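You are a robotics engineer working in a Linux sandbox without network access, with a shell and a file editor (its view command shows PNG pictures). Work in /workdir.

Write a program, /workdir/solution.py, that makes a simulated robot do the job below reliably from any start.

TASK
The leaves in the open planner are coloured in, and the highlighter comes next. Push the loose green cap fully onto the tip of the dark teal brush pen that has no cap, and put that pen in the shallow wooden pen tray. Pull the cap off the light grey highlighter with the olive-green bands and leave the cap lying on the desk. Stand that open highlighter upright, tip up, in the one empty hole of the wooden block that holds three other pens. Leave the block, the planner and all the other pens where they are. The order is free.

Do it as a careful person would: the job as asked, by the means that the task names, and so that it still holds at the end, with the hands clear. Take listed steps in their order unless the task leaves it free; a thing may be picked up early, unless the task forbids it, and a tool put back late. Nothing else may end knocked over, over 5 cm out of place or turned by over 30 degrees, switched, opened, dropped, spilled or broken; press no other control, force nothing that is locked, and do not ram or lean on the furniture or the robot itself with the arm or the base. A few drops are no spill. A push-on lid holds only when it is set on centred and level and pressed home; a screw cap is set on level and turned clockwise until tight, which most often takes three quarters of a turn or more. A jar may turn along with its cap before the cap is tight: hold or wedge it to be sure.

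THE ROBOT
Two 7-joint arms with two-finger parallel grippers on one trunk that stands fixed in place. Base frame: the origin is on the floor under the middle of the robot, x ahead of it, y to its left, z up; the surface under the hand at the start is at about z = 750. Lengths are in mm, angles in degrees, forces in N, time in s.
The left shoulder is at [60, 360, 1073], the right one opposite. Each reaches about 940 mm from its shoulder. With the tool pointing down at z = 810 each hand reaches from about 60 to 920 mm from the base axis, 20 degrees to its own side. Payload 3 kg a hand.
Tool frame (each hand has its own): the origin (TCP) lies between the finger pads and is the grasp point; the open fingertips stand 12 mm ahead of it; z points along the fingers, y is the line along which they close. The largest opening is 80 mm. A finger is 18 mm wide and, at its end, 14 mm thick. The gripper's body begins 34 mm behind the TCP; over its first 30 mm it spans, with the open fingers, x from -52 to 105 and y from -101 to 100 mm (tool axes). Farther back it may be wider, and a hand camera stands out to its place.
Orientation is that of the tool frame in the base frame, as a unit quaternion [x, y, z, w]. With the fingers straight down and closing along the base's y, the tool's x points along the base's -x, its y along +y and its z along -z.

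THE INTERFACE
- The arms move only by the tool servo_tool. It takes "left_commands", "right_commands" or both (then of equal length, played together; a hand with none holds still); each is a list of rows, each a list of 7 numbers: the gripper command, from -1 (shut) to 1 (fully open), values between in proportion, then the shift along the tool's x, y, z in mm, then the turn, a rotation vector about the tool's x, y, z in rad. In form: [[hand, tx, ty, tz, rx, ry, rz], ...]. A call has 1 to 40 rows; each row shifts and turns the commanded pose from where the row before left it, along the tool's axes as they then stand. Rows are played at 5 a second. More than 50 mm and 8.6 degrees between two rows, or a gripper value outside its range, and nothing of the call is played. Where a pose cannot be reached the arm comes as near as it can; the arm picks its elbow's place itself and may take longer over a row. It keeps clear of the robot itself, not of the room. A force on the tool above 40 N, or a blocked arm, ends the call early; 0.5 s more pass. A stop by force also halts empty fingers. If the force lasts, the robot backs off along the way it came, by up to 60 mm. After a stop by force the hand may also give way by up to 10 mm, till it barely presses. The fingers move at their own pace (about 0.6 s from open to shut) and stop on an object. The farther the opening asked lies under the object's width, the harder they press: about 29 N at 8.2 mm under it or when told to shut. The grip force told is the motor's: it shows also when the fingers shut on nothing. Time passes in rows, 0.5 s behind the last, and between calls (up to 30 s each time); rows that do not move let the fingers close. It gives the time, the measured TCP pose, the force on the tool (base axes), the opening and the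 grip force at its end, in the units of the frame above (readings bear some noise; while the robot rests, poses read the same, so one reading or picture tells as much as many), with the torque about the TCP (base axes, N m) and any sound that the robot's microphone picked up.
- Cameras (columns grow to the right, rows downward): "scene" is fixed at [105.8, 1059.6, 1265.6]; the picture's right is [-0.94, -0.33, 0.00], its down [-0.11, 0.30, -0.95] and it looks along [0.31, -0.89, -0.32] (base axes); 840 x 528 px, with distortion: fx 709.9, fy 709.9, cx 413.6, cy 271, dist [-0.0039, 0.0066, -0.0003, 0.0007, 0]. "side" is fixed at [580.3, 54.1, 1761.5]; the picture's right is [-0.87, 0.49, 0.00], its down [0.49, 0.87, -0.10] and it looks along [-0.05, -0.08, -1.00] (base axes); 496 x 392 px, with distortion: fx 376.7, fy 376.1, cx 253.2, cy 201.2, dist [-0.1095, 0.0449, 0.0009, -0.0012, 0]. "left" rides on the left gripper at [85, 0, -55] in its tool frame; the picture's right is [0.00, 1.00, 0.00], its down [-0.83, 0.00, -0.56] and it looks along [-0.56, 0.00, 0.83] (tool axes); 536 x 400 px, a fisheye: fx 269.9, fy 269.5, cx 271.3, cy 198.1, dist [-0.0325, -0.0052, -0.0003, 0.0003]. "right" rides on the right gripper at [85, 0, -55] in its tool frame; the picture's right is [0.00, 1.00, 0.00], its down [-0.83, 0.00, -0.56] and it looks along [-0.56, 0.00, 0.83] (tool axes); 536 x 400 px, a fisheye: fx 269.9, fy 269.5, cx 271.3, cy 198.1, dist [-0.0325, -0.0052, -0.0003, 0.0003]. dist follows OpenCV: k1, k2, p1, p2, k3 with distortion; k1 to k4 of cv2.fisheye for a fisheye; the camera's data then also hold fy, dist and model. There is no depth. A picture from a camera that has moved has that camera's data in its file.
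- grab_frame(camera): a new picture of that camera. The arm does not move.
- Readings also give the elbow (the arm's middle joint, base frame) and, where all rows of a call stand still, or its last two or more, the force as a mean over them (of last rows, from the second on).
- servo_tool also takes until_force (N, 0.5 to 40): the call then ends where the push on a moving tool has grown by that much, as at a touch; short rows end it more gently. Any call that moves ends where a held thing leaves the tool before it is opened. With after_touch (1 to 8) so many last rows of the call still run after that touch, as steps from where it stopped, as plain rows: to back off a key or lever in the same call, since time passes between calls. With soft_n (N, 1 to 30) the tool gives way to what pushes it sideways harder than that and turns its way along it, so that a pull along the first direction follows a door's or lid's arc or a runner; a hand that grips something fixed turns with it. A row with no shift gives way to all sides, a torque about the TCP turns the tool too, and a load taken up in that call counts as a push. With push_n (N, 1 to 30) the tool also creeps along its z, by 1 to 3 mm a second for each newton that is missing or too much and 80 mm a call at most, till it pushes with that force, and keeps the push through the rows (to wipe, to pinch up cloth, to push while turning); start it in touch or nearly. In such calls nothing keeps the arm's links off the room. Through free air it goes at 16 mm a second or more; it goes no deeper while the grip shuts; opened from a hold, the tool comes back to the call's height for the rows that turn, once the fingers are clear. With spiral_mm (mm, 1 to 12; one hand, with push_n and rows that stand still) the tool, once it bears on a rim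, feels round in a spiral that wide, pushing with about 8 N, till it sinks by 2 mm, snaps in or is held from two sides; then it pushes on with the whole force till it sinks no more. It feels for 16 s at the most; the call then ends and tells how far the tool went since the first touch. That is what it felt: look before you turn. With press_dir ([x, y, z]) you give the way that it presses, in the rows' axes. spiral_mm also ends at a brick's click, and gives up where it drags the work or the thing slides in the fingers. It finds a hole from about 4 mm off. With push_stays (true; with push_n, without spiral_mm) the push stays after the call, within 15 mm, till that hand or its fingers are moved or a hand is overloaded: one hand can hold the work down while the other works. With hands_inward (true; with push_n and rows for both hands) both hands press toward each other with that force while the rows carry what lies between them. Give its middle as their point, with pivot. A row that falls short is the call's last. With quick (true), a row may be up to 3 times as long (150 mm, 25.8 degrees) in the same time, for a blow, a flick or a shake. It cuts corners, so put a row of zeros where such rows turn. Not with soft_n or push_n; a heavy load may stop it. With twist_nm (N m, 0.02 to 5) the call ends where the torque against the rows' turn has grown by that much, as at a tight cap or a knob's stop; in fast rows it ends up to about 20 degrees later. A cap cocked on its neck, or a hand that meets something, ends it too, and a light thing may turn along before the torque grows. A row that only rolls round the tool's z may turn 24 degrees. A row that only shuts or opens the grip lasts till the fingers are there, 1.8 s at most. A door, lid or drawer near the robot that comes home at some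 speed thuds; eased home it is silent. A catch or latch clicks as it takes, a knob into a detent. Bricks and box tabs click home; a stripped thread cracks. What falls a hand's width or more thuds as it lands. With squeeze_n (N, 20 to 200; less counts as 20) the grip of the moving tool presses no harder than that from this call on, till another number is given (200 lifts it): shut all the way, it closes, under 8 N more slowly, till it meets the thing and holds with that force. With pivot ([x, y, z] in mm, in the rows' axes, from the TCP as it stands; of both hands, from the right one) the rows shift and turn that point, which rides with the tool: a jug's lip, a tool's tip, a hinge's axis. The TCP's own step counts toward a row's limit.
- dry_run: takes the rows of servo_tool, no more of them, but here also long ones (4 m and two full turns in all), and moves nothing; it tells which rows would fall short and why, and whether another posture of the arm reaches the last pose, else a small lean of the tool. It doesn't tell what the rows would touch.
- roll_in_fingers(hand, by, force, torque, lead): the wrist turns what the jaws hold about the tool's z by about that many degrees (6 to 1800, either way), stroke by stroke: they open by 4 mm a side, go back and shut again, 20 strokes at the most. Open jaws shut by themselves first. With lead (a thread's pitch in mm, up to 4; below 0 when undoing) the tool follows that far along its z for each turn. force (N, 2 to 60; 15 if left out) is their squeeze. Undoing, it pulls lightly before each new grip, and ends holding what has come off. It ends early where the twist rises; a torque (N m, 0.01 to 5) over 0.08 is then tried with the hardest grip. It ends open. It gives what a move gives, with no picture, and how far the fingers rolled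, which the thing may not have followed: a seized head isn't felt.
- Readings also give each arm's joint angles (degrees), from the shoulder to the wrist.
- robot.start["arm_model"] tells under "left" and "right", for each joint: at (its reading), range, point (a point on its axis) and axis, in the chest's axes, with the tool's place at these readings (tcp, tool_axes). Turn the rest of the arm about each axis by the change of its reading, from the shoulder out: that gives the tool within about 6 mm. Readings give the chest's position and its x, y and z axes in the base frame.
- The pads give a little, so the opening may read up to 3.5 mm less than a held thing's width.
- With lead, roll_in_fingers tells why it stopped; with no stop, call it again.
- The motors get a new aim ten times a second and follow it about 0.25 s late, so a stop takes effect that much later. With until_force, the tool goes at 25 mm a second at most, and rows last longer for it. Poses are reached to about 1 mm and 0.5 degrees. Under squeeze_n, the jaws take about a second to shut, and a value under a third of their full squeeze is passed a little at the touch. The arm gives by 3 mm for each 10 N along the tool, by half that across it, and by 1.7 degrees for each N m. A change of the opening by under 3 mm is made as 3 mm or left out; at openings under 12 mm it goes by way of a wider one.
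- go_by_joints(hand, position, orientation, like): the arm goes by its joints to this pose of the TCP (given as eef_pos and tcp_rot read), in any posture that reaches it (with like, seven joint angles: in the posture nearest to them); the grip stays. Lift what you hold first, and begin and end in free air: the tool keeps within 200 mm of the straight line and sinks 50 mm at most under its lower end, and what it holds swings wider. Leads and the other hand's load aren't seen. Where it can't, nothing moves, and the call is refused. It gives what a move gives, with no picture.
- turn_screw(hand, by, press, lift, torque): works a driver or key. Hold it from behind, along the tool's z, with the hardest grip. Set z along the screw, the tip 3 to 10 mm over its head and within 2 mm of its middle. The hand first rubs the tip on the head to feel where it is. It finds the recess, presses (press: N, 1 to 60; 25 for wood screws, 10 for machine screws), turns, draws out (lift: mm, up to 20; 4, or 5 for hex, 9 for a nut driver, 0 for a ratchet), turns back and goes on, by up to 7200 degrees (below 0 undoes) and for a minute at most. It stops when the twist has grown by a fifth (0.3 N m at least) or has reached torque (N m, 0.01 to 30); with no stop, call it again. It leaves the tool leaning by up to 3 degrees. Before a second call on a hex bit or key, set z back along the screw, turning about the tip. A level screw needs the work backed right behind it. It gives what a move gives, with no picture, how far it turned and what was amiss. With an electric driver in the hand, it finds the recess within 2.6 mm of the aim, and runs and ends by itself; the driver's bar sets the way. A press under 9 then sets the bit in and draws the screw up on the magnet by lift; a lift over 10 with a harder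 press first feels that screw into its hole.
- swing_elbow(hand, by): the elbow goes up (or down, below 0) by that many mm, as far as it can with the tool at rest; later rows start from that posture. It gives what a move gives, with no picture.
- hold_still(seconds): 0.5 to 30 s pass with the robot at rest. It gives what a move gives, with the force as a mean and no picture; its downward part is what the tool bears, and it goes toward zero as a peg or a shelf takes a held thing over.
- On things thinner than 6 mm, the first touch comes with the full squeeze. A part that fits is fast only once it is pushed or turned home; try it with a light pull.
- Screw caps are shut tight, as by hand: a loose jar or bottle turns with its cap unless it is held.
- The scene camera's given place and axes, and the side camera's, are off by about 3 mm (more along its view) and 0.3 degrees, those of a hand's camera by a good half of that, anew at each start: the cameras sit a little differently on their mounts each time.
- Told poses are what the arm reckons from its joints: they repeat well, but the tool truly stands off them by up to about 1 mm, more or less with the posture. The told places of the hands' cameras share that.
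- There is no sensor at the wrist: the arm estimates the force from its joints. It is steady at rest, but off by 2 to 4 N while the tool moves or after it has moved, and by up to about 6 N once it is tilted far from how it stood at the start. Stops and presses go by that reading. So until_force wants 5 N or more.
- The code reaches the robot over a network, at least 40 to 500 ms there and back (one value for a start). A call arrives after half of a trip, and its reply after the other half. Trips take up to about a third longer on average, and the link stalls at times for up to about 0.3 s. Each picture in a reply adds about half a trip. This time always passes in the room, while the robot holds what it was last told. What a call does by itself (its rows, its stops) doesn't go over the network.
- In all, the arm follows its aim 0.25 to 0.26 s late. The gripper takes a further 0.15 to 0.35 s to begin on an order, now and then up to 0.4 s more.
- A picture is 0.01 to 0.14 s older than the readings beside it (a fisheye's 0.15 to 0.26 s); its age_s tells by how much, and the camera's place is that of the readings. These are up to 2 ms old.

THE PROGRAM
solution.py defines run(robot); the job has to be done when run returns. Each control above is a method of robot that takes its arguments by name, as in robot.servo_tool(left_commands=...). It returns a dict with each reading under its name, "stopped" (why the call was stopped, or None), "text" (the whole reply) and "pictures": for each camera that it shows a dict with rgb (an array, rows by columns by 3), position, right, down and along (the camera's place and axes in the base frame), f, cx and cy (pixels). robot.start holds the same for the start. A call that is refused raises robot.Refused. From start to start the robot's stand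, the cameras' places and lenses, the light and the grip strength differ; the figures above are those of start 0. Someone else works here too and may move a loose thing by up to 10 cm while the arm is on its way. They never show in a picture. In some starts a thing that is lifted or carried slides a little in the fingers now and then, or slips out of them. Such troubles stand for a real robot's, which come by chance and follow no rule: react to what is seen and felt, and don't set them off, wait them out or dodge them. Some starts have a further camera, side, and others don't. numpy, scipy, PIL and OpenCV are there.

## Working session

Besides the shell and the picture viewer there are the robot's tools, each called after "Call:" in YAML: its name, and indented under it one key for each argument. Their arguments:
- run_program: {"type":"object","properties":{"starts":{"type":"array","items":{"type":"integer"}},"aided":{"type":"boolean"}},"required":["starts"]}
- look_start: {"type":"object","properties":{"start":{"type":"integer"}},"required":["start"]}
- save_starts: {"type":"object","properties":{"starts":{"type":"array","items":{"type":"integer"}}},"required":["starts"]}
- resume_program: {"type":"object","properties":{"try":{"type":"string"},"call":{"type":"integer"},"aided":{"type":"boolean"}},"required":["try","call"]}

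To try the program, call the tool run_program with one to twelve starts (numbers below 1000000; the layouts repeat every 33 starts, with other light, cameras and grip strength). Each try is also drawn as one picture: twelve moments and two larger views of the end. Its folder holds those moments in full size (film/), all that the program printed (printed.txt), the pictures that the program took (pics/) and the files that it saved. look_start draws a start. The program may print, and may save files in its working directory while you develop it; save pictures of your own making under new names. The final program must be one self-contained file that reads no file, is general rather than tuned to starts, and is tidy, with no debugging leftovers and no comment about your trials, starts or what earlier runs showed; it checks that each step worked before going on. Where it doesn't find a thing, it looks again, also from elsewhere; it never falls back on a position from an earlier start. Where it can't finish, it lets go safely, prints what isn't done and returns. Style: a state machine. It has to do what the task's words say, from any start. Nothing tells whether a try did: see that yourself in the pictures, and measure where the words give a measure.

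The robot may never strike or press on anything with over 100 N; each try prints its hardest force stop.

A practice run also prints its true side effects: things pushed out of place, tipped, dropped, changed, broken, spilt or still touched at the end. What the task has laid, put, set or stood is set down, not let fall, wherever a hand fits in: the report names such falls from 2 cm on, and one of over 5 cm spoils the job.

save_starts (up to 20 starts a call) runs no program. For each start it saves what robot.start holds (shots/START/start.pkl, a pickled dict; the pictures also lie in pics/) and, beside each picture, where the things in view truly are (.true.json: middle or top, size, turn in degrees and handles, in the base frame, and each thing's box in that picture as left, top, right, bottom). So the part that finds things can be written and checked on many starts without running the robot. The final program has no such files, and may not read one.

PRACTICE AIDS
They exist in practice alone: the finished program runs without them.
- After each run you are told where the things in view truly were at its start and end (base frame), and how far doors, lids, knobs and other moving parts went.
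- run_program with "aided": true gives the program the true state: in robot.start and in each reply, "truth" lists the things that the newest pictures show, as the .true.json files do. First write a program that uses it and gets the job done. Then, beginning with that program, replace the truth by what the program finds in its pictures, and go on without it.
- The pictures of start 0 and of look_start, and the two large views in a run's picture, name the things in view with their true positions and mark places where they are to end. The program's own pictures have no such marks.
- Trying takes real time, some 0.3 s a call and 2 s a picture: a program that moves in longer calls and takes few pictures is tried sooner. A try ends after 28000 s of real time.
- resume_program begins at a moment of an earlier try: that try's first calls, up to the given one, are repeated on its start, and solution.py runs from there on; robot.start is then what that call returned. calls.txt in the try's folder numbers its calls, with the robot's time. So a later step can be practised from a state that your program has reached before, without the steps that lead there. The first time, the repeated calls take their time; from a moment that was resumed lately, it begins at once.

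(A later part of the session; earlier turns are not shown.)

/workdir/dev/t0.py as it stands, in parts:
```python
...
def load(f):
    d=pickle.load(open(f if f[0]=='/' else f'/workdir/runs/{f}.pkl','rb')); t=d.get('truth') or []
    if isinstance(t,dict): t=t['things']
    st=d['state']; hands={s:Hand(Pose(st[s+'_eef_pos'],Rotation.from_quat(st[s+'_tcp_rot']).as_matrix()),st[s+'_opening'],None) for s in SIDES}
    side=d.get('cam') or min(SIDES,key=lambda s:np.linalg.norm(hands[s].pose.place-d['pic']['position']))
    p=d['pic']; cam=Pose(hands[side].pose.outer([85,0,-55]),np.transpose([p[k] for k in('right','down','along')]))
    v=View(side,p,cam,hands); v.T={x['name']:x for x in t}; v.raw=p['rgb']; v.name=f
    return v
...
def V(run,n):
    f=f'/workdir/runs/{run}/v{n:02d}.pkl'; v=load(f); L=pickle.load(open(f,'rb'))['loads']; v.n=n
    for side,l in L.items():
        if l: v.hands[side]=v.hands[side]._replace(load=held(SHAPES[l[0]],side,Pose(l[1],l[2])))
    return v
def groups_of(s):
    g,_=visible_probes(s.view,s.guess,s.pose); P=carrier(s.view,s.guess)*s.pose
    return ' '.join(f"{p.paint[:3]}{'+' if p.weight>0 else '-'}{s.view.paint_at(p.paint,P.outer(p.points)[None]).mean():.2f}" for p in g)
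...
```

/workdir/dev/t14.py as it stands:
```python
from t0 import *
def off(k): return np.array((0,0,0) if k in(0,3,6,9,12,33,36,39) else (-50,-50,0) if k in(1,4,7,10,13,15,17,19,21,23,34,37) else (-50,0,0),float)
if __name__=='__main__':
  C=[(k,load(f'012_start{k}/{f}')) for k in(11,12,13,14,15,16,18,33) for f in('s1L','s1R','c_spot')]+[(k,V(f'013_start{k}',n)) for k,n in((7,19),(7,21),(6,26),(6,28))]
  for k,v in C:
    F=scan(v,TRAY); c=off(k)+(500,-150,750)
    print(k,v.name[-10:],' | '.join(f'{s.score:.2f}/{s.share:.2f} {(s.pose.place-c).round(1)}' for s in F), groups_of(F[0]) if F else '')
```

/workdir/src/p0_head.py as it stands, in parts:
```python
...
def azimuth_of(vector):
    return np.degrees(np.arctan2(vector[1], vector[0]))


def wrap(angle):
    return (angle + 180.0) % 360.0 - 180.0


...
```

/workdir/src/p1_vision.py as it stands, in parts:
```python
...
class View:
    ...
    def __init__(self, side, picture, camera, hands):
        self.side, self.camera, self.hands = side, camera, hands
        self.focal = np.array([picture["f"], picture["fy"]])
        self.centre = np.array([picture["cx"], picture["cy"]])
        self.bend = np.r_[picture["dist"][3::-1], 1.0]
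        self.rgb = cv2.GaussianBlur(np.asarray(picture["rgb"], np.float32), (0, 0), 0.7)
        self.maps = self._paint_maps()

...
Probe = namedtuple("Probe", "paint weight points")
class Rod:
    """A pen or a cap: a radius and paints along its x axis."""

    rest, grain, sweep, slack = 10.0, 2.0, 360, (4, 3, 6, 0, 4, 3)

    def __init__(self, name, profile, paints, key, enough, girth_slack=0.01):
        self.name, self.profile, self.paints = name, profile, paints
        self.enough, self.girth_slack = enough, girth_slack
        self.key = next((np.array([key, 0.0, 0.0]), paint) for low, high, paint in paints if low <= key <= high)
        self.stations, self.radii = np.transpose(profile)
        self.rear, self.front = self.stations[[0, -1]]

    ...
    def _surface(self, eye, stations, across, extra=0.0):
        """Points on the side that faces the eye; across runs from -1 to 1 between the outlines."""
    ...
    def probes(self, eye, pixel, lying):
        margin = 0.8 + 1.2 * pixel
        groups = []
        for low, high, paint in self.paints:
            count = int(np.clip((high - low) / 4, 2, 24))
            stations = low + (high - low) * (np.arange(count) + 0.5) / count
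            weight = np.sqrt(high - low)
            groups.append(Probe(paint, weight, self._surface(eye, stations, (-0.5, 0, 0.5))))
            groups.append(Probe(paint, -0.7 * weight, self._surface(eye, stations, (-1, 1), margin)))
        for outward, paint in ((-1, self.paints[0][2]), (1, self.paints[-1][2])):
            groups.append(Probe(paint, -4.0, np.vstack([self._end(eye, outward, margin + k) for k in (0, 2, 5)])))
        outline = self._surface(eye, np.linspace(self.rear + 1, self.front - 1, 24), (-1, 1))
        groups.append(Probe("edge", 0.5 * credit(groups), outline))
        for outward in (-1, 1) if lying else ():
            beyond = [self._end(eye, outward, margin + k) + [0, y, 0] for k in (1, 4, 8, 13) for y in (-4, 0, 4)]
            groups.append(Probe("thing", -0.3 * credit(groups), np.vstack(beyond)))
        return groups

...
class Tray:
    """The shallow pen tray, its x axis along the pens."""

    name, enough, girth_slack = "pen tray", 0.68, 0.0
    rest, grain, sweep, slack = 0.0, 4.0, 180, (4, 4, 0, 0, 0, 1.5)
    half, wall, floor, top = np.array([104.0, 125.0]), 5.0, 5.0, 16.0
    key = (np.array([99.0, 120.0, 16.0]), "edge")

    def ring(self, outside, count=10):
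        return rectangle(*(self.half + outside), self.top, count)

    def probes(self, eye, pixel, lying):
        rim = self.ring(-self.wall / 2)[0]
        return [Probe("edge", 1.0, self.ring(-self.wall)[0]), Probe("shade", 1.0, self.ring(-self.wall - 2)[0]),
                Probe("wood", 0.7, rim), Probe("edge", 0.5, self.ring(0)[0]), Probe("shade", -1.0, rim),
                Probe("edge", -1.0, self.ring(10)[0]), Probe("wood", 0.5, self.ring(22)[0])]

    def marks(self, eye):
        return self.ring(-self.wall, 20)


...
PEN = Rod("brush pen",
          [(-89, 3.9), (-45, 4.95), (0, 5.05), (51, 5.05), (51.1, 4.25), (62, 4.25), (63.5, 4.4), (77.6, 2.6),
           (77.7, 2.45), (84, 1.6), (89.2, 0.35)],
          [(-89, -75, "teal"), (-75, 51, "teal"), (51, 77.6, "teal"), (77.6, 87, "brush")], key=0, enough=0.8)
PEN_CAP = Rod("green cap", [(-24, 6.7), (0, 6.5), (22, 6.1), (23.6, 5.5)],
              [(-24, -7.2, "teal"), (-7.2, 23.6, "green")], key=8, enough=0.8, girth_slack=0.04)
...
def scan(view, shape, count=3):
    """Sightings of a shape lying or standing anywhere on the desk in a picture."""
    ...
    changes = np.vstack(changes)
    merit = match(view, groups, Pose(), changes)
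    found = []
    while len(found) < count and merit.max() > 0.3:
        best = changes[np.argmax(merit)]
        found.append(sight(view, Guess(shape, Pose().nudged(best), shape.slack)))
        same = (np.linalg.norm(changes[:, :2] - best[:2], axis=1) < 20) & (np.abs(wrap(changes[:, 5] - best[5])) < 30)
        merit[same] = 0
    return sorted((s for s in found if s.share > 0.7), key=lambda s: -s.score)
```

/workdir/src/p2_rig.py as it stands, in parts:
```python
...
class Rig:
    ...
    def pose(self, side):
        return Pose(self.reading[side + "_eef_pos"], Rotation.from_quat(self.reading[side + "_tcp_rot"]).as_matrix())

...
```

```bash
cd /workdir && sed -i 's/"pen tray", 0.68, 0.0/"pen tray", 0.7, 0.0/' src/p1_vision.py && cd dev && cat > t15.py <<'E'
from t14 import *
C=[(k,load(f'012_start{k}/{f}'),off(k)+(818,-104,767),98) for k in(11,12,13,14,15,16,18,33) for f in('s1L','s1R','s2R','c_other','c_spot')]
C+=[(6,V('013_start6',11),np.array((647,-139,755.)),-80),(7,V('013_start7',5),off(7)+(818,-104,767),98)]
if __name__=='__main__':
  for k,v,c,az in C[int(sys.argv[1])::2]:
    for s in scan(v,PEN):
        near=np.linalg.norm(s.pose.place-c)<30; true=near and abs(wrap(azimuth_of(s.pose.axes[:,0])-az))<20
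        if true or s.score>0.74: print('T' if true else 'R' if near else 'F',k,v.name[-7:],f'{s.score:.2f}/{s.share:.2f}',(s.pose.place-off(k)).round(),round(azimuth_of(s.pose.axes[:,0])),groups_of(s).replace('0.','.'))
E
(python3 t15.py 0 > /tmp/a0 & python3 t15.py 1 > /tmp/a1; wait); sort -k1,1 -k4,4r /tmp/a0 /tmp/a1 | cut -c1-200
```

```text
F 7 v05.pkl 0.94/0.80 [ 474. -144.  764.] -179 tea+1.00 tea-.00 tea+.95 tea-.00 tea+.88 tea-.00 tea-.00 edg+.94 thi-.03
F 12 t12/s1R 0.84/1.00 [ 478. -150.  747.] -180 tea+1.00 tea-.14 tea+.95 tea-.00 tea+.85 tea-.00 bru+.00 bru-.00 tea-.00 bru-.00 edg+.92 thi-.00 thi-.00
F 6 v11.pkl 0.83/1.00 [ 475. -149.  763.] 180 tea+1.00 tea-.00 tea+.94 tea-.00 tea+.86 tea-.00 bru+.10 bru-.11 tea-.00 bru-.00 edg+.94 thi-.04 thi-.05
F 33 t33/s1R 0.82/1.00 [ 480. -148.  744.] -180 tea+.67 tea-.05 tea+.91 tea-.00 tea+.96 tea-.00 bru+.29 bru-.15 tea-.00 bru-.00 edg+.89 thi-.00 thi-.00
F 11 t11/s1R 0.78/1.00 [ 475. -148.  759.] 180 tea+1.00 tea-.06 tea+.95 tea-.00 tea+.66 tea-.00 bru+.00 bru-.00 tea-.00 bru-.00 edg+.90 thi-.02 thi-.08
F 15 /c_spot 0.78/1.00 [ 471. -147.  761.] -179 tea+1.00 tea-.00 tea+.96 tea-.00 tea+.87 tea-.00 bru+.10 bru-.05 tea-.00 bru-.00 edg+.95 thi-.00 thi-.31
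F 11 /c_spot 0.77/1.00 [ 471. -146.  758.] -180 tea+1.00 tea-.00 tea+.93 tea-.00 tea+.80 tea-.00 bru+.32 bru-.17 tea-.00 bru-.00 edg+.95 thi-.00 thi-.32
F 12 /c_spot 0.77/1.00 [ 470. -144.  761.] -180 tea+1.00 tea-.07 tea+.95 tea-.00 tea+.58 tea-.00 bru+.00 bru-.00 tea-.00 bru-.00 edg+.92 thi-.00 thi-.11
F 33 /c_spot 0.77/1.00 [ 473. -145.  756.] -180 tea+1.00 tea-.00 tea+.91 tea-.00 tea+.91 tea-.00 bru+.45 bru-.32 tea-.00 bru-.00 edg+.93 thi-.00 thi-.31
F 18 c_other 0.76/1.00 [600. 380. 765.] 179 tea+.94 tea-.00 tea+.94 tea-.00 tea+.30 tea-.00 bru+.00 bru-.00 tea-.00 bru-.00 edg+.93 thi-.00 thi-.00
F 13 /c_spot 0.75/1.00 [ 474. -145.  759.] -179 tea+1.00 tea-.00 tea+.92 tea-.00 tea+.84 tea-.00 bru+.32 bru-.18 tea-.00 bru-.00 edg+.95 thi-.00 thi-.38
F 16 c_other 0.75/1.00 [601. 330. 764.] 180 tea+.89 tea-.00 tea+.95 tea-.00 tea+.23 tea-.00 bru+.00 bru-.00 tea-.00 bru-.00 edg+.93 thi-.00 thi-.00
F 16 c_other 0.75/1.00 [602. 378. 764.] 180 tea+.91 tea-.00 tea+.93 tea-.00 tea+.31 tea-.01 bru+.00 bru-.00 tea-.00 bru-.00 edg+.93 thi-.00 thi-.00
F 16 t16/s1L 0.75/1.00 [ 488. -147.  761.] -179 tea+.23 tea-.00 tea+.90 tea-.10 tea+.94 tea-.00 bru+.43 bru-.27 tea-.00 bru-.00 edg+.90 thi-.00 thi-.00
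F 33 c_other 0.75/1.00 [602. 379. 764.] 180 tea+.87 tea-.00 tea+.93 tea-.00 tea+.30 tea-.00 bru+.00 bru-.00 tea-.00 bru-.00 edg+.93 thi-.00 thi-.00
F 15 t15/s1R 0.74/1.00 [ 475. -146.  764.] -180 tea+1.00 tea-.13 tea+.97 tea-.00 tea+.66 tea-.00 bru+.00 bru-.00 tea-.00 bru-.00 edg+.93 thi-.00 thi-.24
F 18 c_other 0.74/1.00 [599. 331. 765.] 180 tea+.90 tea-.00 tea+.96 tea-.00 tea+.17 tea-.00 bru+.00 bru-.00 tea-.00 bru-.00 edg+.94 thi-.00 thi-.00
R 18 /c_spot 0.86/1.00 [ 819. -113.  768.] -86 tea+.96 tea-.00 tea+1.00 tea-.00 tea+.99 tea-.00 bru+.00 bru-.00 tea-.01 bru-.00 edg+.90 thi-.04 thi-.00
R 11 /c_spot 0.84/1.00 [ 819. -112.  762.] -86 tea+.96 tea-.00 tea+1.00 tea-.00 tea+.93 tea-.00 bru+.00 bru-.00 tea-.04 bru-.00 edg+.90 thi-.06 thi-.00
R 12 t12/s2R 0.84/1.00 [ 819. -110.  761.] -87 tea+.47 tea-.00 tea+.99 tea-.00 tea+.96 tea-.00 bru+.41 bru-.18 tea-.00 bru-.00 edg+.92 thi-.00 thi-.00
R 13 /c_spot 0.84/1.00 [ 824. -111.  759.] -86 tea+.96 tea-.00 tea+1.00 tea-.00 tea+.91 tea-.00 bru+.00 bru-.00 tea-.00 bru-.00 edg+.91 thi-.07 thi-.00
R 15 t15/s2R 0.84/1.00 [ 821. -112.  764.] -86 tea+.99 tea-.00 tea+1.00 tea-.00 tea+.92 tea-.00 bru+.00 bru-.00 tea-.04 bru-.00 edg+.92 thi-.08 thi-.00
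R 16 /c_spot 0.84/1.00 [ 822. -115.  762.] -86 tea+.92 tea-.00 tea+1.00 tea-.00 tea+.93 tea-.00 bru+.00 bru-.00 tea-.08 bru-.00 edg+.90 thi-.03 thi-.00
R 11 t11/s2R 0.83/1.00 [ 820. -114.  764.] -85 tea+.89 tea-.00 tea+1.00 tea-.00 tea+.90 tea-.00 bru+.00 bru-.00 tea-.08 bru-.00 edg+.89 thi-.05 thi-.00
R 7 v05.pkl 0.83/1.00 [ 820. -114.  757.] -82 tea+1.00 tea-.00 tea+.99 tea-.00 tea+1.00 tea-.00 bru+.00 bru-.00 tea-.00 bru-.00 edg+.92 thi-.16 thi-.00
R 12 /c_spot 0.81/1.00 [ 818. -110.  759.] -88 tea+.92 tea-.00 tea+1.00 tea-.00 tea+.94 tea-.00 bru+.00 bru-.00 tea-.20 bru-.00 edg+.91 thi-.09 thi-.00
R 14 /c_spot 0.81/1.00 [ 822. -113.  759.] -86 tea+.89 tea-.00 tea+1.00 tea-.00 tea+.81 tea-.00 bru+.00 bru-.00 tea-.13 bru-.00 edg+.88 thi-.02 thi-.00
R 14 t14/s2R 0.81/1.00 [ 821. -113.  761.] -85 tea+.93 tea-.00 tea+.99 tea-.00 tea+.88 tea-.00 bru+.00 bru-.00 tea-.15 bru-.00 edg+.87 thi-.04 thi-.00
R 15 t15/s1R 0.80/1.00 [ 830. -105.  758.] -90 tea+.29 tea-.00 tea+.96 tea-.00 tea+.90 tea-.00 bru+.21 bru-.28 tea-.00 bru-.00 edg+.96 thi-.00 thi-.00
R 13 t13/s2R 0.79/1.00 [ 822. -104.  757.] -84 tea+.40 tea-.00 tea+1.00 tea-.00 tea+1.00 tea-.00 bru+.00 bru-.50 tea-.00 bru-.00 edg+.93 thi-.00 thi-.00
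R 15 /c_spot 0.79/1.00 [ 823. -105.  760.] -85 tea+.36 tea-.00 tea+1.00 tea-.00 tea+1.00 tea-.00 bru+.00 bru-.52 tea-.00 bru-.00 edg+.94 thi-.00 thi-.00
R 18 t18/s1R 0.79/1.00 [ 827. -106.  760.] -92 tea+.35 tea-.00 tea+.94 tea-.00 tea+.89 tea-.00 bru+.22 bru-.39 tea-.00 bru-.00 edg+.96 thi-.00 thi-.00
R 33 t33/s2R 0.79/1.00 [ 822. -106.  757.] -87 tea+.29 tea-.00 tea+.99 tea-.00 tea+.98 tea-.00 bru+.01 bru-.28 tea-.00 bru-.00 edg+.93 thi-.00 thi-.00
R 6 v11.pkl 0.79/1.00 [ 645. -129.  757.] 100 tea+.74 tea-.00 tea+.98 tea-.00 tea+.90 tea-.00 bru+.00 bru-.00 tea-.00 bru-.00 edg+.89 thi-.13 thi-.00
R 13 t13/s1R 0.77/1.00 [ 826. -104.  759.] -89 tea+.22 tea-.00 tea+.88 tea-.00 tea+.79 tea-.00 bru+.44 bru-.17 tea-.00 bru-.00 edg+.96 thi-.00 thi-.00
R 18 t18/s2R 0.77/1.00 [ 819. -105.  766.] -85 tea+.28 tea-.00 tea+1.00 tea-.00 tea+1.00 tea-.00 bru+.00 bru-.50 tea-.00 bru-.00 edg+.91 thi-.00 thi-.00
R 33 /c_spot 0.77/1.00 [ 822. -102.  753.] -88 tea+.25 tea-.00 tea+.98 tea-.00 tea+.94 tea-.00 bru+.03 bru-.35 tea-.00 bru-.00 edg+.93 thi-.00 thi-.00
R 16 t16/s2R 0.76/1.00 [ 823. -102.  762.] -85 tea+.22 tea-.00 tea+.99 tea-.00 tea+1.00 tea-.00 bru+.00 bru-.53 tea-.00 bru-.00 edg+.91 thi-.00 thi-.00
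R 16 t16/s1R 0.75/1.00 [ 827. -103.  759.] -91 tea+.20 tea-.00 tea+.86 tea-.00 tea+.83 tea-.00 bru+.35 bru-.37 tea-.00 bru-.00 edg+.95 thi-.00 thi-.00
T 7 v05.pkl 0.98/1.00 [ 819. -102.  759.] 98 tea+.96 tea-.00 tea+1.00 tea-.00 tea+1.00 tea-.00 bru+.95 bru-.00 tea-.00 bru-.00 edg+.96 thi-.00 thi-.00
T 18 /c_spot 0.96/1.00 [ 818. -101.  769.] 95 tea+.93 tea-.00 tea+1.00 tea-.00 tea+.99 tea-.00 bru+.87 bru-.00 tea-.00 bru-.00 edg+.95 thi-.00 thi-.00
T 18 t18/s2R 0.96/1.00 [ 817. -104.  770.] 95 tea+.94 tea-.00 tea+1.00 tea-.00 tea+1.00 tea-.00 bru+.87 bru-.00 tea-.00 bru-.00 edg+.95 thi-.00 thi-.00
T 11 /c_spot 0.95/1.00 [ 817. -100.  764.] 94 tea+.83 tea-.00 tea+1.00 tea-.00 tea+.98 tea-.00 bru+.87 bru-.00 tea-.00 bru-.00 edg+.94 thi-.00 thi-.00
T 15 /c_spot 0.95/1.00 [ 821. -101.  764.] 94 tea+.85 tea-.00 tea+1.00 tea-.00 tea+.98 tea-.00 bru+.86 bru-.00 tea-.00 bru-.00 edg+.95 thi-.00 thi-.00
T 15 t15/s2R 0.95/1.00 [ 819. -100.  766.] 95 tea+.81 tea-.00 tea+1.00 tea-.00 tea+1.00 tea-.00 bru+.86 bru-.01 tea-.00 bru-.00 edg+.95 thi-.00 thi-.00
T 11 t11/s2R 0.94/1.00 [ 818. -103.  766.] 95 tea+.83 tea-.00 tea+1.00 tea-.00 tea+.97 tea-.00 bru+.86 bru-.00 tea-.00 bru-.00 edg+.94 thi-.00 thi-.00
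T 13 /c_spot 0.94/1.00 [822. -99. 761.] 95 tea+.77 tea-.00 tea+1.00 tea-.00 tea+.97 tea-.00 bru+.88 bru-.00 tea-.00 bru-.00 edg+.94 thi-.00 thi-.00
T 13 t13/s2R 0.94/1.00 [819. -99. 762.] 95 tea+.78 tea-.00 tea+1.00 tea-.00 tea+.98 tea-.00 bru+.90 bru-.00 tea-.00 bru-.00 edg+.94 thi-.00 thi-.00
T 16 t16/s2R 0.94/1.00 [ 820. -101.  767.] 95 tea+.83 tea-.00 tea+1.00 tea-.00 tea+.98 tea-.00 bru+.83 bru-.00 tea-.00 bru-.00 edg+.94 thi-.00 thi-.00
T 16 /c_spot 0.93/1.00 [ 820. -103.  765.] 95 tea+.81 tea-.00 tea+1.00 tea-.00 tea+.97 tea-.00 bru+.69 bru-.00 tea-.00 bru-.00 edg+.94 thi-.00 thi-.00
T 12 /c_spot 0.92/1.00 [815. -97. 764.] 93 tea+.84 tea-.00 tea+1.00 tea-.00 tea+.92 tea-.00 bru+.68 bru-.00 tea-.00 bru-.00 edg+.95 thi-.00 thi-.00
T 12 t12/s2R 0.92/1.00 [ 817. -105.  764.] 93 tea+.70 tea-.00 tea+.99 tea-.00 tea+.95 tea-.00 bru+.78 bru-.00 tea-.00 bru-.00 edg+.95 thi-.00 thi-.00
T 14 t14/s2R 0.91/1.00 [ 819. -102.  764.] 95 tea+.80 tea-.00 tea+.99 tea-.00 tea+.95 tea-.00 bru+.69 bru-.00 tea-.00 bru-.00 edg+.92 thi-.00 thi-.00
T 14 /c_spot 0.89/1.00 [ 819. -101.  763.] 95 tea+.72 tea-.00 tea+.99 tea-.00 tea+.93 tea-.00 bru+.49 bru-.00 tea-.00 bru-.00 edg+.93 thi-.00 thi-.00
T 33 t33/s2R 0.89/1.00 [ 818. -103.  762.] 93 tea+.75 tea-.00 tea+.98 tea-.00 tea+.91 tea-.00 bru+.58 bru-.00 tea-.00 bru-.00 edg+.94 thi-.00 thi-.00
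T 6 v11.pkl 0.89/1.00 [ 647. -139.  755.] -80 tea+.80 tea-.00 tea+.98 tea-.00 tea+.96 tea-.00 bru+.39 bru-.00 tea-.00 bru-.00 edg+.95 thi-.00 thi-.00
T 15 t15/s1R 0.88/1.00 [ 826. -100.  762.] 91 tea+.67 tea-.00 tea+.95 tea-.00 tea+.82 tea-.00 bru+.70 bru-.00 tea-.00 bru-.00 edg+.96 thi-.02 thi-.00
T 33 /c_spot 0.86/1.00 [817. -99. 760.] 93 tea+.62 tea-.00 tea+.99 tea-.00 tea+.81 tea-.00 bru+.55 bru-.00 tea-.00 bru-.00 edg+.93 thi-.00 thi-.00
T 13 t13/s1R 0.84/1.00 [ 824. -100.  761.] 90 tea+.41 tea-.00 tea+.85 tea-.00 tea+.82 tea-.00 bru+.88 bru-.01 tea-.00 bru-.00 edg+.96 thi-.00 thi-.00
T 18 t18/s1R 0.84/1.00 [ 822. -102.  765.] 92 tea+.72 tea-.00 tea+.93 tea-.00 tea+.77 tea-.00 bru+.53 bru-.01 tea-.00 bru-.00 edg+.96 thi-.06 thi-.00
T 16 t16/s1R 0.80/1.00 [ 826. -103.  760.] 90 tea+.40 tea-.00 tea+.85 tea-.00 tea+.85 tea-.00 bru+.50 bru-.09 tea-.00 bru-.00 edg+.95 thi-.00 thi-.00
T 11 t11/s1R 0.79/1.00 [ 823. -104.  760.] 90 tea+.34 tea-.00 tea+.85 tea-.00 tea+.85 tea-.00 bru+.54 bru-.06 tea-.00 bru-.01 edg+.95 thi-.00 thi-.00
T 12 t12/s1R 0.75/1.00 [ 821. -107.  760.] 87 tea+.28 tea-.00 tea+.75 tea-.00 tea+.74 tea-.00 bru+.65 bru-.12 tea-.00 bru-.01 edg+.95 thi-.00 thi-.00
T 14 t14/s1R 0.68/1.00 [ 822. -102.  760.] 89 tea+.08 tea-.00 tea+.70 tea-.00 tea+.66 tea-.00 bru+.43 bru-.06 tea-.00 bru-.00 edg+.93 thi-.00 thi-.00
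```

```bash
cd /workdir && python3 - <<'E'
p='src/p1_vision.py'; s=open(p).read()
s=s.replace('''    """A pen or a cap: a radius and paints along its x axis."""
''','''    """A pen or a cap: a radius and paints along its x axis; a telltale stretch sets it apart from look-alikes."""
''')
s=s.replace('''    def __init__(self, name, profile, paints, key, enough, girth_slack=0.01):
        self.name, self.profile, self.paints = name, profile, paints
''','''    def __init__(self, name, profile, paints, key, enough, girth_slack=0.01, telltale=None):
        self.name, self.profile, self.paints, self.telltale = name, profile, paints, telltale
''')
s=s.replace('''        outline = self._surface(eye, np.linspace(self.rear + 1''','''        if lying and self.telltale:
            groups.append(Probe("thing", 10.0, self._surface(eye, np.linspace(*self.telltale, 6), (0,))))
            groups.append(Probe("teal", -5.0, self._surface(eye, np.linspace(*self.telltale, 6), (-1, 1), margin)))
        outline = self._surface(eye, np.linspace(self.rear + 1''')
s=s.replace('''(77.6, 87, "brush")], key=0, enough=0.8)''','''(77.6, 87, "brush")],
          key=0, enough=0.8, telltale=(77, 85))''')
open(p,'w').write(s)
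E
cd dev; (python3 t15.py 0 > /tmp/a0 & python3 t15.py 1 > /tmp/a1; wait); sort -k1,1 -k4,4r /tmp/a0 /tmp/a1 | cut -c1-200
```

```text
F 15 c_other 0.81/1.00 [603. 330. 762.] 180 tea+.84 tea-.00 tea+.93 tea-.00 tea+.24 tea-.00 bru+.00 bru-.00 tea-.00 bru-.00 thi+.97 tea-.00 edg+.94 thi-.00 thi-.00
F 16 c_other 0.81/1.00 [601. 330. 764.] 180 tea+.90 tea-.00 tea+.95 tea-.00 tea+.23 tea-.00 bru+.00 bru-.00 tea-.00 bru-.00 thi+.95 tea-.00 edg+.93 thi-.00 thi-.00
F 33 c_other 0.81/1.00 [601. 331. 764.] -180 tea+.87 tea-.00 tea+.95 tea-.00 tea+.19 tea-.00 bru+.00 bru-.00 tea-.00 bru-.00 thi+.98 tea-.00 edg+.94 thi-.00 thi-.00
F 11 c_other 0.79/1.00 [602. 330. 762.] 180 tea+.79 tea-.00 tea+.93 tea-.00 tea+.22 tea-.00 bru+.00 bru-.00 tea-.00 bru-.00 thi+.96 tea-.00 edg+.93 thi-.00 thi-.00
F 18 c_other 0.79/1.00 [599. 331. 766.] 180 tea+.90 tea-.00 tea+.96 tea-.00 tea+.18 tea-.00 bru+.00 bru-.00 tea-.00 bru-.00 thi+.88 tea-.00 edg+.94 thi-.00 thi-.00
F 11 t11/s1R 0.78/1.00 [ 477. -147.  751.] 179 tea+1.00 tea-.06 tea+.95 tea-.00 tea+1.00 tea-.00 bru+.49 bru-.42 tea-.00 bru-.00 thi+.76 tea-.00 edg+.94 thi-.02 thi-.28
F 12 c_other 0.78/1.00 [600. 330. 763.] -180 tea+.70 tea-.00 tea+.89 tea-.00 tea+.17 tea-.00 bru+.00 bru-.00 tea-.00 bru-.00 thi+1.00 tea-.00 edg+.92 thi-.00 thi-.00
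F 14 c_other 0.78/1.00 [599. 329. 764.] 180 tea+.70 tea-.00 tea+.92 tea-.00 tea+.17 tea-.00 bru+.00 bru-.00 tea-.00 bru-.00 thi+.99 tea-.00 edg+.92 thi-.00 thi-.00
F 14 t14/s1L 0.78/1.00 [ 483. -150.  759.] -178 tea+.33 tea-.04 tea+.86 tea-.08 tea+.75 tea-.00 bru+.46 bru-.33 tea-.00 bru-.00 thi+.95 tea-.01 edg+.89 thi-.01 thi-.00
F 16 t16/s1L 0.78/1.00 [ 487. -147.  761.] -179 tea+.33 tea-.04 tea+.86 tea-.10 tea+.75 tea-.04 bru+.40 bru-.27 tea-.00 bru-.00 thi+.96 tea-.03 edg+.91 thi-.00 thi-.00
F 11 c_other 0.77/1.00 [602. 330. 762.] 0 tea+.00 tea-.00 tea+.80 tea-.00 tea+.99 tea-.00 bru+.00 bru-.62 tea-.00 bru-.00 thi+1.00 tea-.00 edg+.93 thi-.00 thi-.00
F 13 c_other 0.77/1.00 [600. 331. 763.] -180 tea+.70 tea-.00 tea+.89 tea-.00 tea+.17 tea-.00 bru+.00 bru-.00 tea-.00 bru-.00 thi+.98 tea-.00 edg+.92 thi-.00 thi-.00
F 15 c_other 0.76/1.00 [603. 330. 762.] 0 tea+.00 tea-.00 tea+.81 tea-.00 tea+1.00 tea-.00 bru+.00 bru-.74 tea-.00 bru-.00 thi+1.00 tea-.05 edg+.93 thi-.00 thi-.00
F 15 c_other 0.76/1.00 [604. 378. 761.] -1 tea+.00 tea-.00 tea+.82 tea-.00 tea+.99 tea-.00 bru+.00 bru-.70 tea-.00 bru-.00 thi+1.00 tea-.03 edg+.93 thi-.00 thi-.00
F 33 t33/s1R 0.76/1.00 [ 487. -149.  754.] -180 tea+.00 tea-.00 tea+.93 tea-.00 tea+.97 tea-.00 bru+.05 bru-.43 tea-.00 bru-.00 thi+.92 tea-.02 edg+.91 thi-.00 thi-.06
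F 6 v11.pkl 0.76/1.00 [ 474. -149.  762.] 180 tea+1.00 tea-.00 tea+.94 tea-.00 tea+.87 tea-.00 bru+.11 bru-.11 tea-.00 bru-.00 thi+.47 tea-.00 edg+.94 thi-.05 thi-.05
F 11 c_other 0.75/1.00 [603. 378. 762.] -1 tea+.00 tea-.00 tea+.78 tea-.00 tea+.99 tea-.00 bru+.00 bru-.70 tea-.00 bru-.00 thi+1.00 tea-.01 edg+.92 thi-.00 thi-.00
F 12 t12/s1R 0.75/1.00 [ 478. -150.  747.] -180 tea+1.00 tea-.14 tea+.95 tea-.00 tea+.85 tea-.00 bru+.00 bru-.00 tea-.00 bru-.00 thi+.37 tea-.00 edg+.93 thi-.00 thi-.00
F 13 c_other 0.75/1.00 [600. 331. 763.] 0 tea+.00 tea-.00 tea+.75 tea-.00 tea+.98 tea-.00 bru+.00 bru-.66 tea-.00 bru-.00 thi+1.00 tea-.00 edg+.92 thi-.00 thi-.00
F 12 /c_spot 0.74/1.00 [ 470. -144.  762.] -180 tea+1.00 tea-.07 tea+.95 tea-.00 tea+.58 tea-.00 bru+.00 bru-.00 tea-.00 bru-.00 thi+.59 tea-.00 edg+.92 thi-.00 thi-.11
F 13 c_other 0.74/1.00 [608. 380. 758.] -1 tea+.00 tea-.00 tea+.77 tea-.00 tea+.91 tea-.00 bru+.06 bru-.42 tea-.00 bru-.00 thi+1.00 tea-.08 edg+.91 thi-.03 thi-.00
F 14 c_other 0.74/1.00 [599. 329. 765.] 0 tea+.00 tea-.00 tea+.74 tea-.00 tea+.97 tea-.00 bru+.00 bru-.77 tea-.00 bru-.00 thi+1.00 tea-.00 edg+.92 thi-.00 thi-.00
R 15 t15/s1R 0.86/1.00 [ 830. -105.  758.] -90 tea+.29 tea-.00 tea+.96 tea-.00 tea+.90 tea-.00 bru+.22 bru-.28 tea-.00 bru-.00 thi+1.00 tea-.00 edg+.96 thi-.00 thi-.00
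R 11 t11/s2R 0.85/1.00 [ 821. -104.  759.] -86 tea+.37 tea-.00 tea+1.00 tea-.00 tea+.99 tea-.00 bru+.00 bru-.41 tea-.00 bru-.00 thi+1.00 tea-.00 edg+.93 thi-.00 thi-.00
R 12 t12/s2R 0.85/1.00 [ 821. -106.  757.] -89 tea+.47 tea-.00 tea+.99 tea-.00 tea+.99 tea-.00 bru+.00 bru-.46 tea-.00 bru-.00 thi+1.00 tea-.00 edg+.94 thi-.00 thi-.00
R 15 t15/s2R 0.85/1.00 [ 822. -104.  759.] -85 tea+.46 tea-.00 tea+1.00 tea-.00 tea+1.00 tea-.00 bru+.00 bru-.56 tea-.00 bru-.00 thi+1.00 tea-.05 edg+.95 thi-.00 thi-.00
R 16 /c_spot 0.85/1.00 [ 825. -105.  756.] -86 tea+.47 tea-.00 tea+1.00 tea-.00 tea+1.00 tea-.00 bru+.00 bru-.60 tea-.00 bru-.00 thi+1.00 tea-.00 edg+.93 thi-.00 thi-.00
R 18 /c_spot 0.85/1.00 [ 823. -104.  760.] -86 tea+.56 tea-.00 tea+1.00 tea-.00 tea+1.00 tea-.00 bru+.00 bru-.70 tea-.00 bru-.00 thi+1.00 tea-.01 edg+.94 thi-.00 thi-.00
R 18 t18/s1R 0.85/1.00 [ 828. -106.  759.] -91 tea+.36 tea-.00 tea+.94 tea-.00 tea+.89 tea-.00 bru+.23 bru-.39 tea-.00 bru-.00 thi+1.00 tea-.00 edg+.96 thi-.00 thi-.00
R 33 t33/s2R 0.85/1.00 [ 822. -104.  756.] -89 tea+.32 tea-.00 tea+.98 tea-.00 tea+.99 tea-.00 bru+.00 bru-.32 tea-.00 bru-.00 thi+1.00 tea-.00 edg+.93 thi-.00 thi-.00
R 14 t14/s2R 0.84/1.00 [ 822. -102.  757.] -86 tea+.40 tea-.00 tea+.99 tea-.00 tea+.97 tea-.00 bru+.00 bru-.39 tea-.00 bru-.00 thi+1.00 tea-.02 edg+.91 thi-.00 thi-.00
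R 15 /c_spot 0.84/1.00 [ 822. -104.  761.] -85 tea+.30 tea-.00 tea+1.00 tea-.00 tea+1.00 tea-.00 bru+.00 bru-.53 tea-.00 bru-.00 thi+1.00 tea-.00 edg+.93 thi-.00 thi-.00
R 12 /c_spot 0.83/1.00 [821. -99. 755.] -88 tea+.38 tea-.00 tea+.98 tea-.00 tea+.93 tea-.00 bru+.09 bru-.28 tea-.00 bru-.00 thi+1.00 tea-.17 edg+.93 thi-.00 thi-.00
R 13 /c_spot 0.83/1.00 [ 824. -102.  758.] -85 tea+.26 tea-.00 tea+1.00 tea-.00 tea+1.00 tea-.00 bru+.00 bru-.52 tea-.00 bru-.00 thi+1.00 tea-.00 edg+.92 thi-.00 thi-.00
R 16 t16/s2R 0.83/1.00 [ 823. -102.  762.] -85 tea+.22 tea-.00 tea+.99 tea-.00 tea+1.00 tea-.00 bru+.00 bru-.52 tea-.00 bru-.00 thi+1.00 tea-.01 edg+.91 thi-.00 thi-.00
R 18 t18/s2R 0.83/1.00 [ 819. -105.  767.] -85 tea+.28 tea-.00 tea+1.00 tea-.00 tea+1.00 tea-.00 bru+.00 bru-.57 tea-.00 bru-.00 thi+1.00 tea-.02 edg+.91 thi-.00 thi-.00
R 11 /c_spot 0.82/1.00 [ 818. -101.  763.] -85 tea+.14 tea-.00 tea+.99 tea-.00 tea+1.00 tea-.00 bru+.00 bru-.56 tea-.00 bru-.00 thi+1.00 tea-.02 edg+.91 thi-.00 thi-.00
R 13 t13/s1R 0.82/1.00 [ 828. -102.  756.] -90 tea+.21 tea-.00 tea+.89 tea-.00 tea+.81 tea-.00 bru+.28 bru-.27 tea-.00 bru-.00 thi+1.00 tea-.00 edg+.96 thi-.00 thi-.00
R 13 t13/s2R 0.82/1.00 [ 820. -100.  761.] -85 tea+.14 tea-.00 tea+1.00 tea-.00 tea+1.00 tea-.00 bru+.00 bru-.58 tea-.00 bru-.00 thi+1.00 tea-.01 edg+.91 thi-.00 thi-.00
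R 16 t16/s1R 0.82/1.00 [ 827. -103.  759.] -91 tea+.18 tea-.00 tea+.86 tea-.00 tea+.83 tea-.00 bru+.36 bru-.37 tea-.00 bru-.00 thi+1.00 tea-.00 edg+.95 thi-.00 thi-.00
R 14 /c_spot 0.81/1.00 [ 821. -102.  761.] -85 tea+.11 tea-.00 tea+.99 tea-.00 tea+.99 tea-.00 bru+.00 bru-.48 tea-.00 bru-.00 thi+1.00 tea-.00 edg+.89 thi-.00 thi-.00
R 33 /c_spot 0.81/1.00 [ 819. -100.  758.] -87 tea+.06 tea-.00 tea+.96 tea-.00 tea+.93 tea-.00 bru+.04 bru-.38 tea-.00 bru-.00 thi+1.00 tea-.03 edg+.91 thi-.00 thi-.00
R 11 t11/s1R 0.80/1.00 [ 823. -104.  760.] -91 tea+.12 tea-.00 tea+.87 tea-.00 tea+.81 tea-.00 bru+.20 bru-.32 tea-.00 bru-.00 thi+1.00 tea-.00 edg+.95 thi-.00 thi-.00
R 12 t12/s1R 0.80/1.00 [ 821. -107.  759.] -94 tea+.09 tea-.00 tea+.79 tea-.01 tea+.67 tea-.00 bru+.64 bru-.17 tea-.00 bru-.00 thi+1.00 tea-.00 edg+.96 thi-.00 thi-.00
R 6 v11.pkl 0.79/1.00 [ 647. -139.  755.] 100 tea+.12 tea-.00 tea+.96 tea-.00 tea+1.00 tea-.00 bru+.00 bru-.80 tea-.00 bru-.00 thi+1.00 tea-.04 edg+.90 thi-.00 thi-.00
R 7 v05.pkl 0.79/1.00 [ 818. -102.  758.] -82 tea+.11 tea-.00 tea+1.00 tea-.00 tea+1.00 tea-.00 bru+.00 bru-.69 tea-.00 bru-.00 thi+1.00 tea-.13 edg+.90 thi-.00 thi-.00
R 14 t14/s1R 0.77/1.00 [ 822. -102.  760.] -92 tea+.03 tea-.00 tea+.75 tea-.00 tea+.50 tea-.00 bru+.81 bru-.30 tea-.00 bru-.00 thi+1.00 tea-.00 edg+.93 thi-.00 thi-.00
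T 7 v05.pkl 0.97/1.00 [ 819. -102.  759.] 98 tea+.96 tea-.00 tea+1.00 tea-.00 tea+1.00 tea-.00 bru+.95 bru-.00 tea-.00 bru-.00 thi+.93 tea-.00 edg+.96 thi-.00 thi-.00
T 18 t18/s2R 0.91/1.00 [ 818. -105.  769.] 96 tea+.96 tea-.00 tea+1.00 tea-.00 tea+1.00 tea-.00 bru+.83 bru-.00 tea-.00 bru-.00 thi+.72 tea-.00 edg+.95 thi-.00 thi-.00
T 6 v11.pkl 0.90/1.00 [ 646. -139.  755.] -80 tea+.81 tea-.00 tea+.98 tea-.00 tea+.98 tea-.00 bru+.45 bru-.00 tea-.00 bru-.00 thi+.88 tea-.00 edg+.95 thi-.00 thi-.00
T 13 /c_spot 0.89/1.00 [ 824. -100.  758.] 94 tea+.76 tea-.00 tea+1.00 tea-.00 tea+1.00 tea-.00 bru+.95 bru-.00 tea-.00 bru-.00 thi+.67 tea-.00 edg+.94 thi-.00 thi-.00
T 13 t13/s2R 0.88/1.00 [819. -99. 762.] 95 tea+.79 tea-.00 tea+1.00 tea-.00 tea+.98 tea-.00 bru+.90 bru-.00 tea-.00 bru-.00 thi+.61 tea-.00 edg+.94 thi-.00 thi-.00
T 16 t16/s2R 0.88/1.00 [ 821. -102.  764.] 96 tea+.88 tea-.00 tea+1.00 tea-.00 tea+.98 tea-.00 bru+.76 bru-.00 tea-.00 bru-.00 thi+.61 tea-.00 edg+.94 thi-.00 thi-.00
T 18 /c_spot 0.88/1.00 [ 819. -101.  766.] 95 tea+1.00 tea-.00 tea+1.00 tea-.00 tea+.99 tea-.00 bru+.89 bru-.00 tea-.00 bru-.00 thi+.50 tea-.00 edg+.95 thi-.00 thi-.00
T 15 t15/s1R 0.87/1.00 [ 830. -104.  759.] 89 tea+.46 tea-.00 tea+.95 tea-.00 tea+.95 tea-.00 bru+.53 bru-.03 tea-.00 bru-.13 thi+.88 tea-.00 edg+.96 thi-.00 thi-.00
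T 15 /c_spot 0.86/1.00 [ 821. -100.  764.] 94 tea+.85 tea-.00 tea+1.00 tea-.00 tea+.98 tea-.00 bru+.85 bru-.00 tea-.00 bru-.00 thi+.50 tea-.00 edg+.95 thi-.00 thi-.00
T 15 t15/s2R 0.86/1.00 [ 819. -100.  765.] 95 tea+.83 tea-.00 tea+1.00 tea-.00 tea+1.00 tea-.00 bru+.87 bru-.01 tea-.00 bru-.00 thi+.50 tea-.00 edg+.96 thi-.00 thi-.00
T 11 /c_spot 0.85/1.00 [ 818. -100.  763.] 95 tea+.90 tea-.00 tea+1.00 tea-.00 tea+.98 tea-.00 bru+.86 bru-.00 tea-.00 bru-.00 thi+.42 tea-.00 edg+.94 thi-.00 thi-.00
T 11 t11/s2R 0.85/1.00 [ 819. -103.  764.] 96 tea+.86 tea-.00 tea+1.00 tea-.00 tea+.97 tea-.00 bru+.82 bru-.00 tea-.00 bru-.00 thi+.48 tea-.00 edg+.94 thi-.00 thi-.00
T 12 /c_spot 0.83/1.00 [816. -97. 762.] 94 tea+.91 tea-.00 tea+1.00 tea-.00 tea+.93 tea-.00 bru+.72 bru-.00 tea-.00 bru-.00 thi+.38 tea-.00 edg+.95 thi-.00 thi-.00
T 18 t18/s1R 0.83/1.00 [ 826. -106.  761.] 90 tea+.51 tea-.00 tea+.92 tea-.00 tea+.97 tea-.00 bru+.37 bru-.02 tea-.00 bru-.16 thi+.79 tea-.00 edg+.96 thi-.00 thi-.00
T 12 t12/s2R 0.82/1.00 [ 818. -105.  762.] 94 tea+.76 tea-.00 tea+.99 tea-.00 tea+.96 tea-.00 bru+.76 bru-.00 tea-.00 bru-.00 thi+.40 tea-.00 edg+.95 thi-.00 thi-.00
T 14 /c_spot 0.82/1.00 [ 822. -103.  757.] 95 tea+.59 tea-.00 tea+.98 tea-.00 tea+.99 tea-.00 bru+.47 bru-.00 tea-.00 bru-.00 thi+.59 tea-.00 edg+.93 thi-.00 thi-.00
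T 14 t14/s2R 0.82/1.00 [ 820. -102.  761.] 96 tea+.87 tea-.00 tea+.99 tea-.00 tea+.97 tea-.00 bru+.66 bru-.00 tea-.00 bru-.00 thi+.43 tea-.00 edg+.92 thi-.00 thi-.00
T 33 /c_spot 0.81/1.00 [ 820. -101.  755.] 93 tea+.59 tea-.00 tea+.99 tea-.00 tea+.92 tea-.00 bru+.65 bru-.02 tea-.00 bru-.00 thi+.49 tea-.00 edg+.93 thi-.00 thi-.00
T 13 t13/s1R 0.80/1.00 [ 827. -101.  757.] 89 tea+.38 tea-.00 tea+.85 tea-.00 tea+.91 tea-.00 bru+.77 bru-.02 tea-.00 bru-.03 thi+.63 tea-.00 edg+.96 thi-.00 thi-.00
T 16 /c_spot 0.80/1.00 [ 823. -102.  760.] 96 tea+.94 tea-.00 tea+1.00 tea-.00 tea+.98 tea-.00 bru+.70 bru-.00 tea-.03 bru-.00 thi+.34 tea-.00 edg+.94 thi-.06 thi-.00
T 33 t33/s2R 0.79/1.00 [ 819. -103.  761.] 94 tea+.76 tea-.00 tea+.98 tea-.00 tea+.91 tea-.00 bru+.58 bru-.00 tea-.00 bru-.00 thi+.36 tea-.00 edg+.94 thi-.00 thi-.00
T 16 t16/s1R 0.76/1.00 [ 826. -103.  761.] 90 tea+.40 tea-.00 tea+.85 tea-.00 tea+.85 tea-.00 bru+.49 bru-.09 tea-.00 bru-.01 thi+.56 tea-.00 edg+.95 thi-.00 thi-.00
T 11 t11/s1R 0.75/1.00 [ 824. -104.  760.] 90 tea+.34 tea-.00 tea+.85 tea-.00 tea+.87 tea-.00 bru+.58 bru-.05 tea-.00 bru-.01 thi+.46 tea-.00 edg+.95 thi-.00 thi-.00
T 14 t14/s1R 0.61/1.00 [ 822. -103.  760.] 89 tea+.07 tea-.00 tea+.70 tea-.00 tea+.67 tea-.00 bru+.43 bru-.05 tea-.00 bru-.00 thi+.22 tea-.00 edg+.93 thi-.00 thi-.00
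```

```bash
cd /workdir && python3 - <<'E'
p='src/p1_vision.py'; s=open(p).read()
s=s.replace("a telltale stretch sets it apart","a telltale paint sets it apart")
s=s.replace('''        if lying and self.telltale:
            groups.append(Probe("thing", 10.0, self._surface(eye, np.linspace(*self.telltale, 6), (0,))))
            groups.append(Probe("teal", -5.0, self._surface(eye, np.linspace(*self.telltale, 6), (-1, 1), margin)))
''','')
s=s.replace("telltale=(77, 85)",'telltale="brush"')
s=s.replace("weight = np.sqrt(high - low)\n","weight = np.sqrt(high - low) * (2.2 if paint == self.telltale else 1)\n")
s=s.replace('''    return sorted((s for s in found if s.share > 0.7), key=lambda s: -s.score)''','''    return sorted(found, key=lambda s: -s.score)''')
open(p,'w').write(s)
E
cd dev; sed -i 's/s.score>0.74/s.score*s.share>0.68/' t15.py; (python3 t15.py 0 > /tmp/a0 & python3 t15.py 1 > /tmp/a1; wait); sort -k1,1 -k4,4r /tmp/a0 /tmp/a1 | awk '{printf "%s %s %s %s; ", $1,$2,$3,$4}'
```

```text
F 7 v05.pkl 0.89/0.82; F 12 t12/s1R 0.76/1.00; F 33 t33/s1R 0.76/1.00; F 6 v11.pkl 0.76/1.00; F 11 t11/s1R 0.73/1.00; F 11 /c_spot 0.72/1.00; F 33 /c_spot 0.72/1.00; F 13 /c_spot 0.71/1.00; F 15 /c_spot 0.71/1.00; F 16 t16/s1L 0.71/1.00; F 12 /c_spot 0.70/1.00; F 16 c_other 0.69/1.00; F 16 c_other 0.69/1.00; F 18 c_other 0.69/1.00; F 18 c_other 0.69/1.00; F 33 c_other 0.69/1.00; F 33 c_other 0.68/1.00; R 12 /c_spot 0.78/1.00; R 12 t12/s2R 0.78/1.00; R 18 /c_spot 0.78/1.00; R 11 /c_spot 0.77/1.00; R 15 t15/s2R 0.77/1.00; R 13 /c_spot 0.76/1.00; R 16 /c_spot 0.76/1.00; R 11 t11/s2R 0.75/1.00; R 16 t16/s2R 0.75/1.00; R 7 v05.pkl 0.75/1.00; R 14 t14/s2R 0.74/1.00; R 13 t13/s1R 0.73/1.00; R 15 t15/s1R 0.73/1.00; R 18 t18/s1R 0.72/1.00; R 33 t33/s2R 0.71/1.00; R 6 v11.pkl 0.71/1.00;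 R 14 /c_spot 0.70/1.00; R 16 t16/s1R 0.70/1.00; R 13 t13/s2R 0.69/1.00; R 14 t14/s1R 0.69/1.00; R 15 /c_spot 0.69/1.00; R 33 /c_spot 0.69/1.00; T 7 v05.pkl 0.98/1.00; T 18 /c_spot 0.95/1.00; T 18 t18/s2R 0.95/1.00; T 11 /c_spot 0.94/1.00; T 11 t11/s2R 0.94/1.00; T 13 /c_spot 0.94/1.00; T 13 t13/s2R 0.94/1.00; T 15 /c_spot 0.94/1.00; T 15 t15/s2R 0.94/1.00; T 16 t16/s2R 0.93/1.00; T 12 t12/s2R 0.91/1.00; T 16 /c_spot 0.91/1.00; T 12 /c_spot 0.90/1.00; T 14 t14/s2R 0.89/1.00; T 15 t15/s1R 0.87/1.00; T 33 t33/s2R 0.87/1.00; T 13 t13/s1R 0.85/1.00; T 14 /c_spot 0.85/1.00; T 6 v11.pkl 0.85/1.00; T 33 /c_spot 0.84/1.00; T 18 t18/s1R 0.82/1.00; T 16 t16/s1R 0.77/1.00; T 11 t11/s1R 0.75/1.00; T 12 t12/s1R 0.74/1.00; T 14 t14/s1R 0.66/1.00; T 33 t33/s1R 0.64/1.00; 
```

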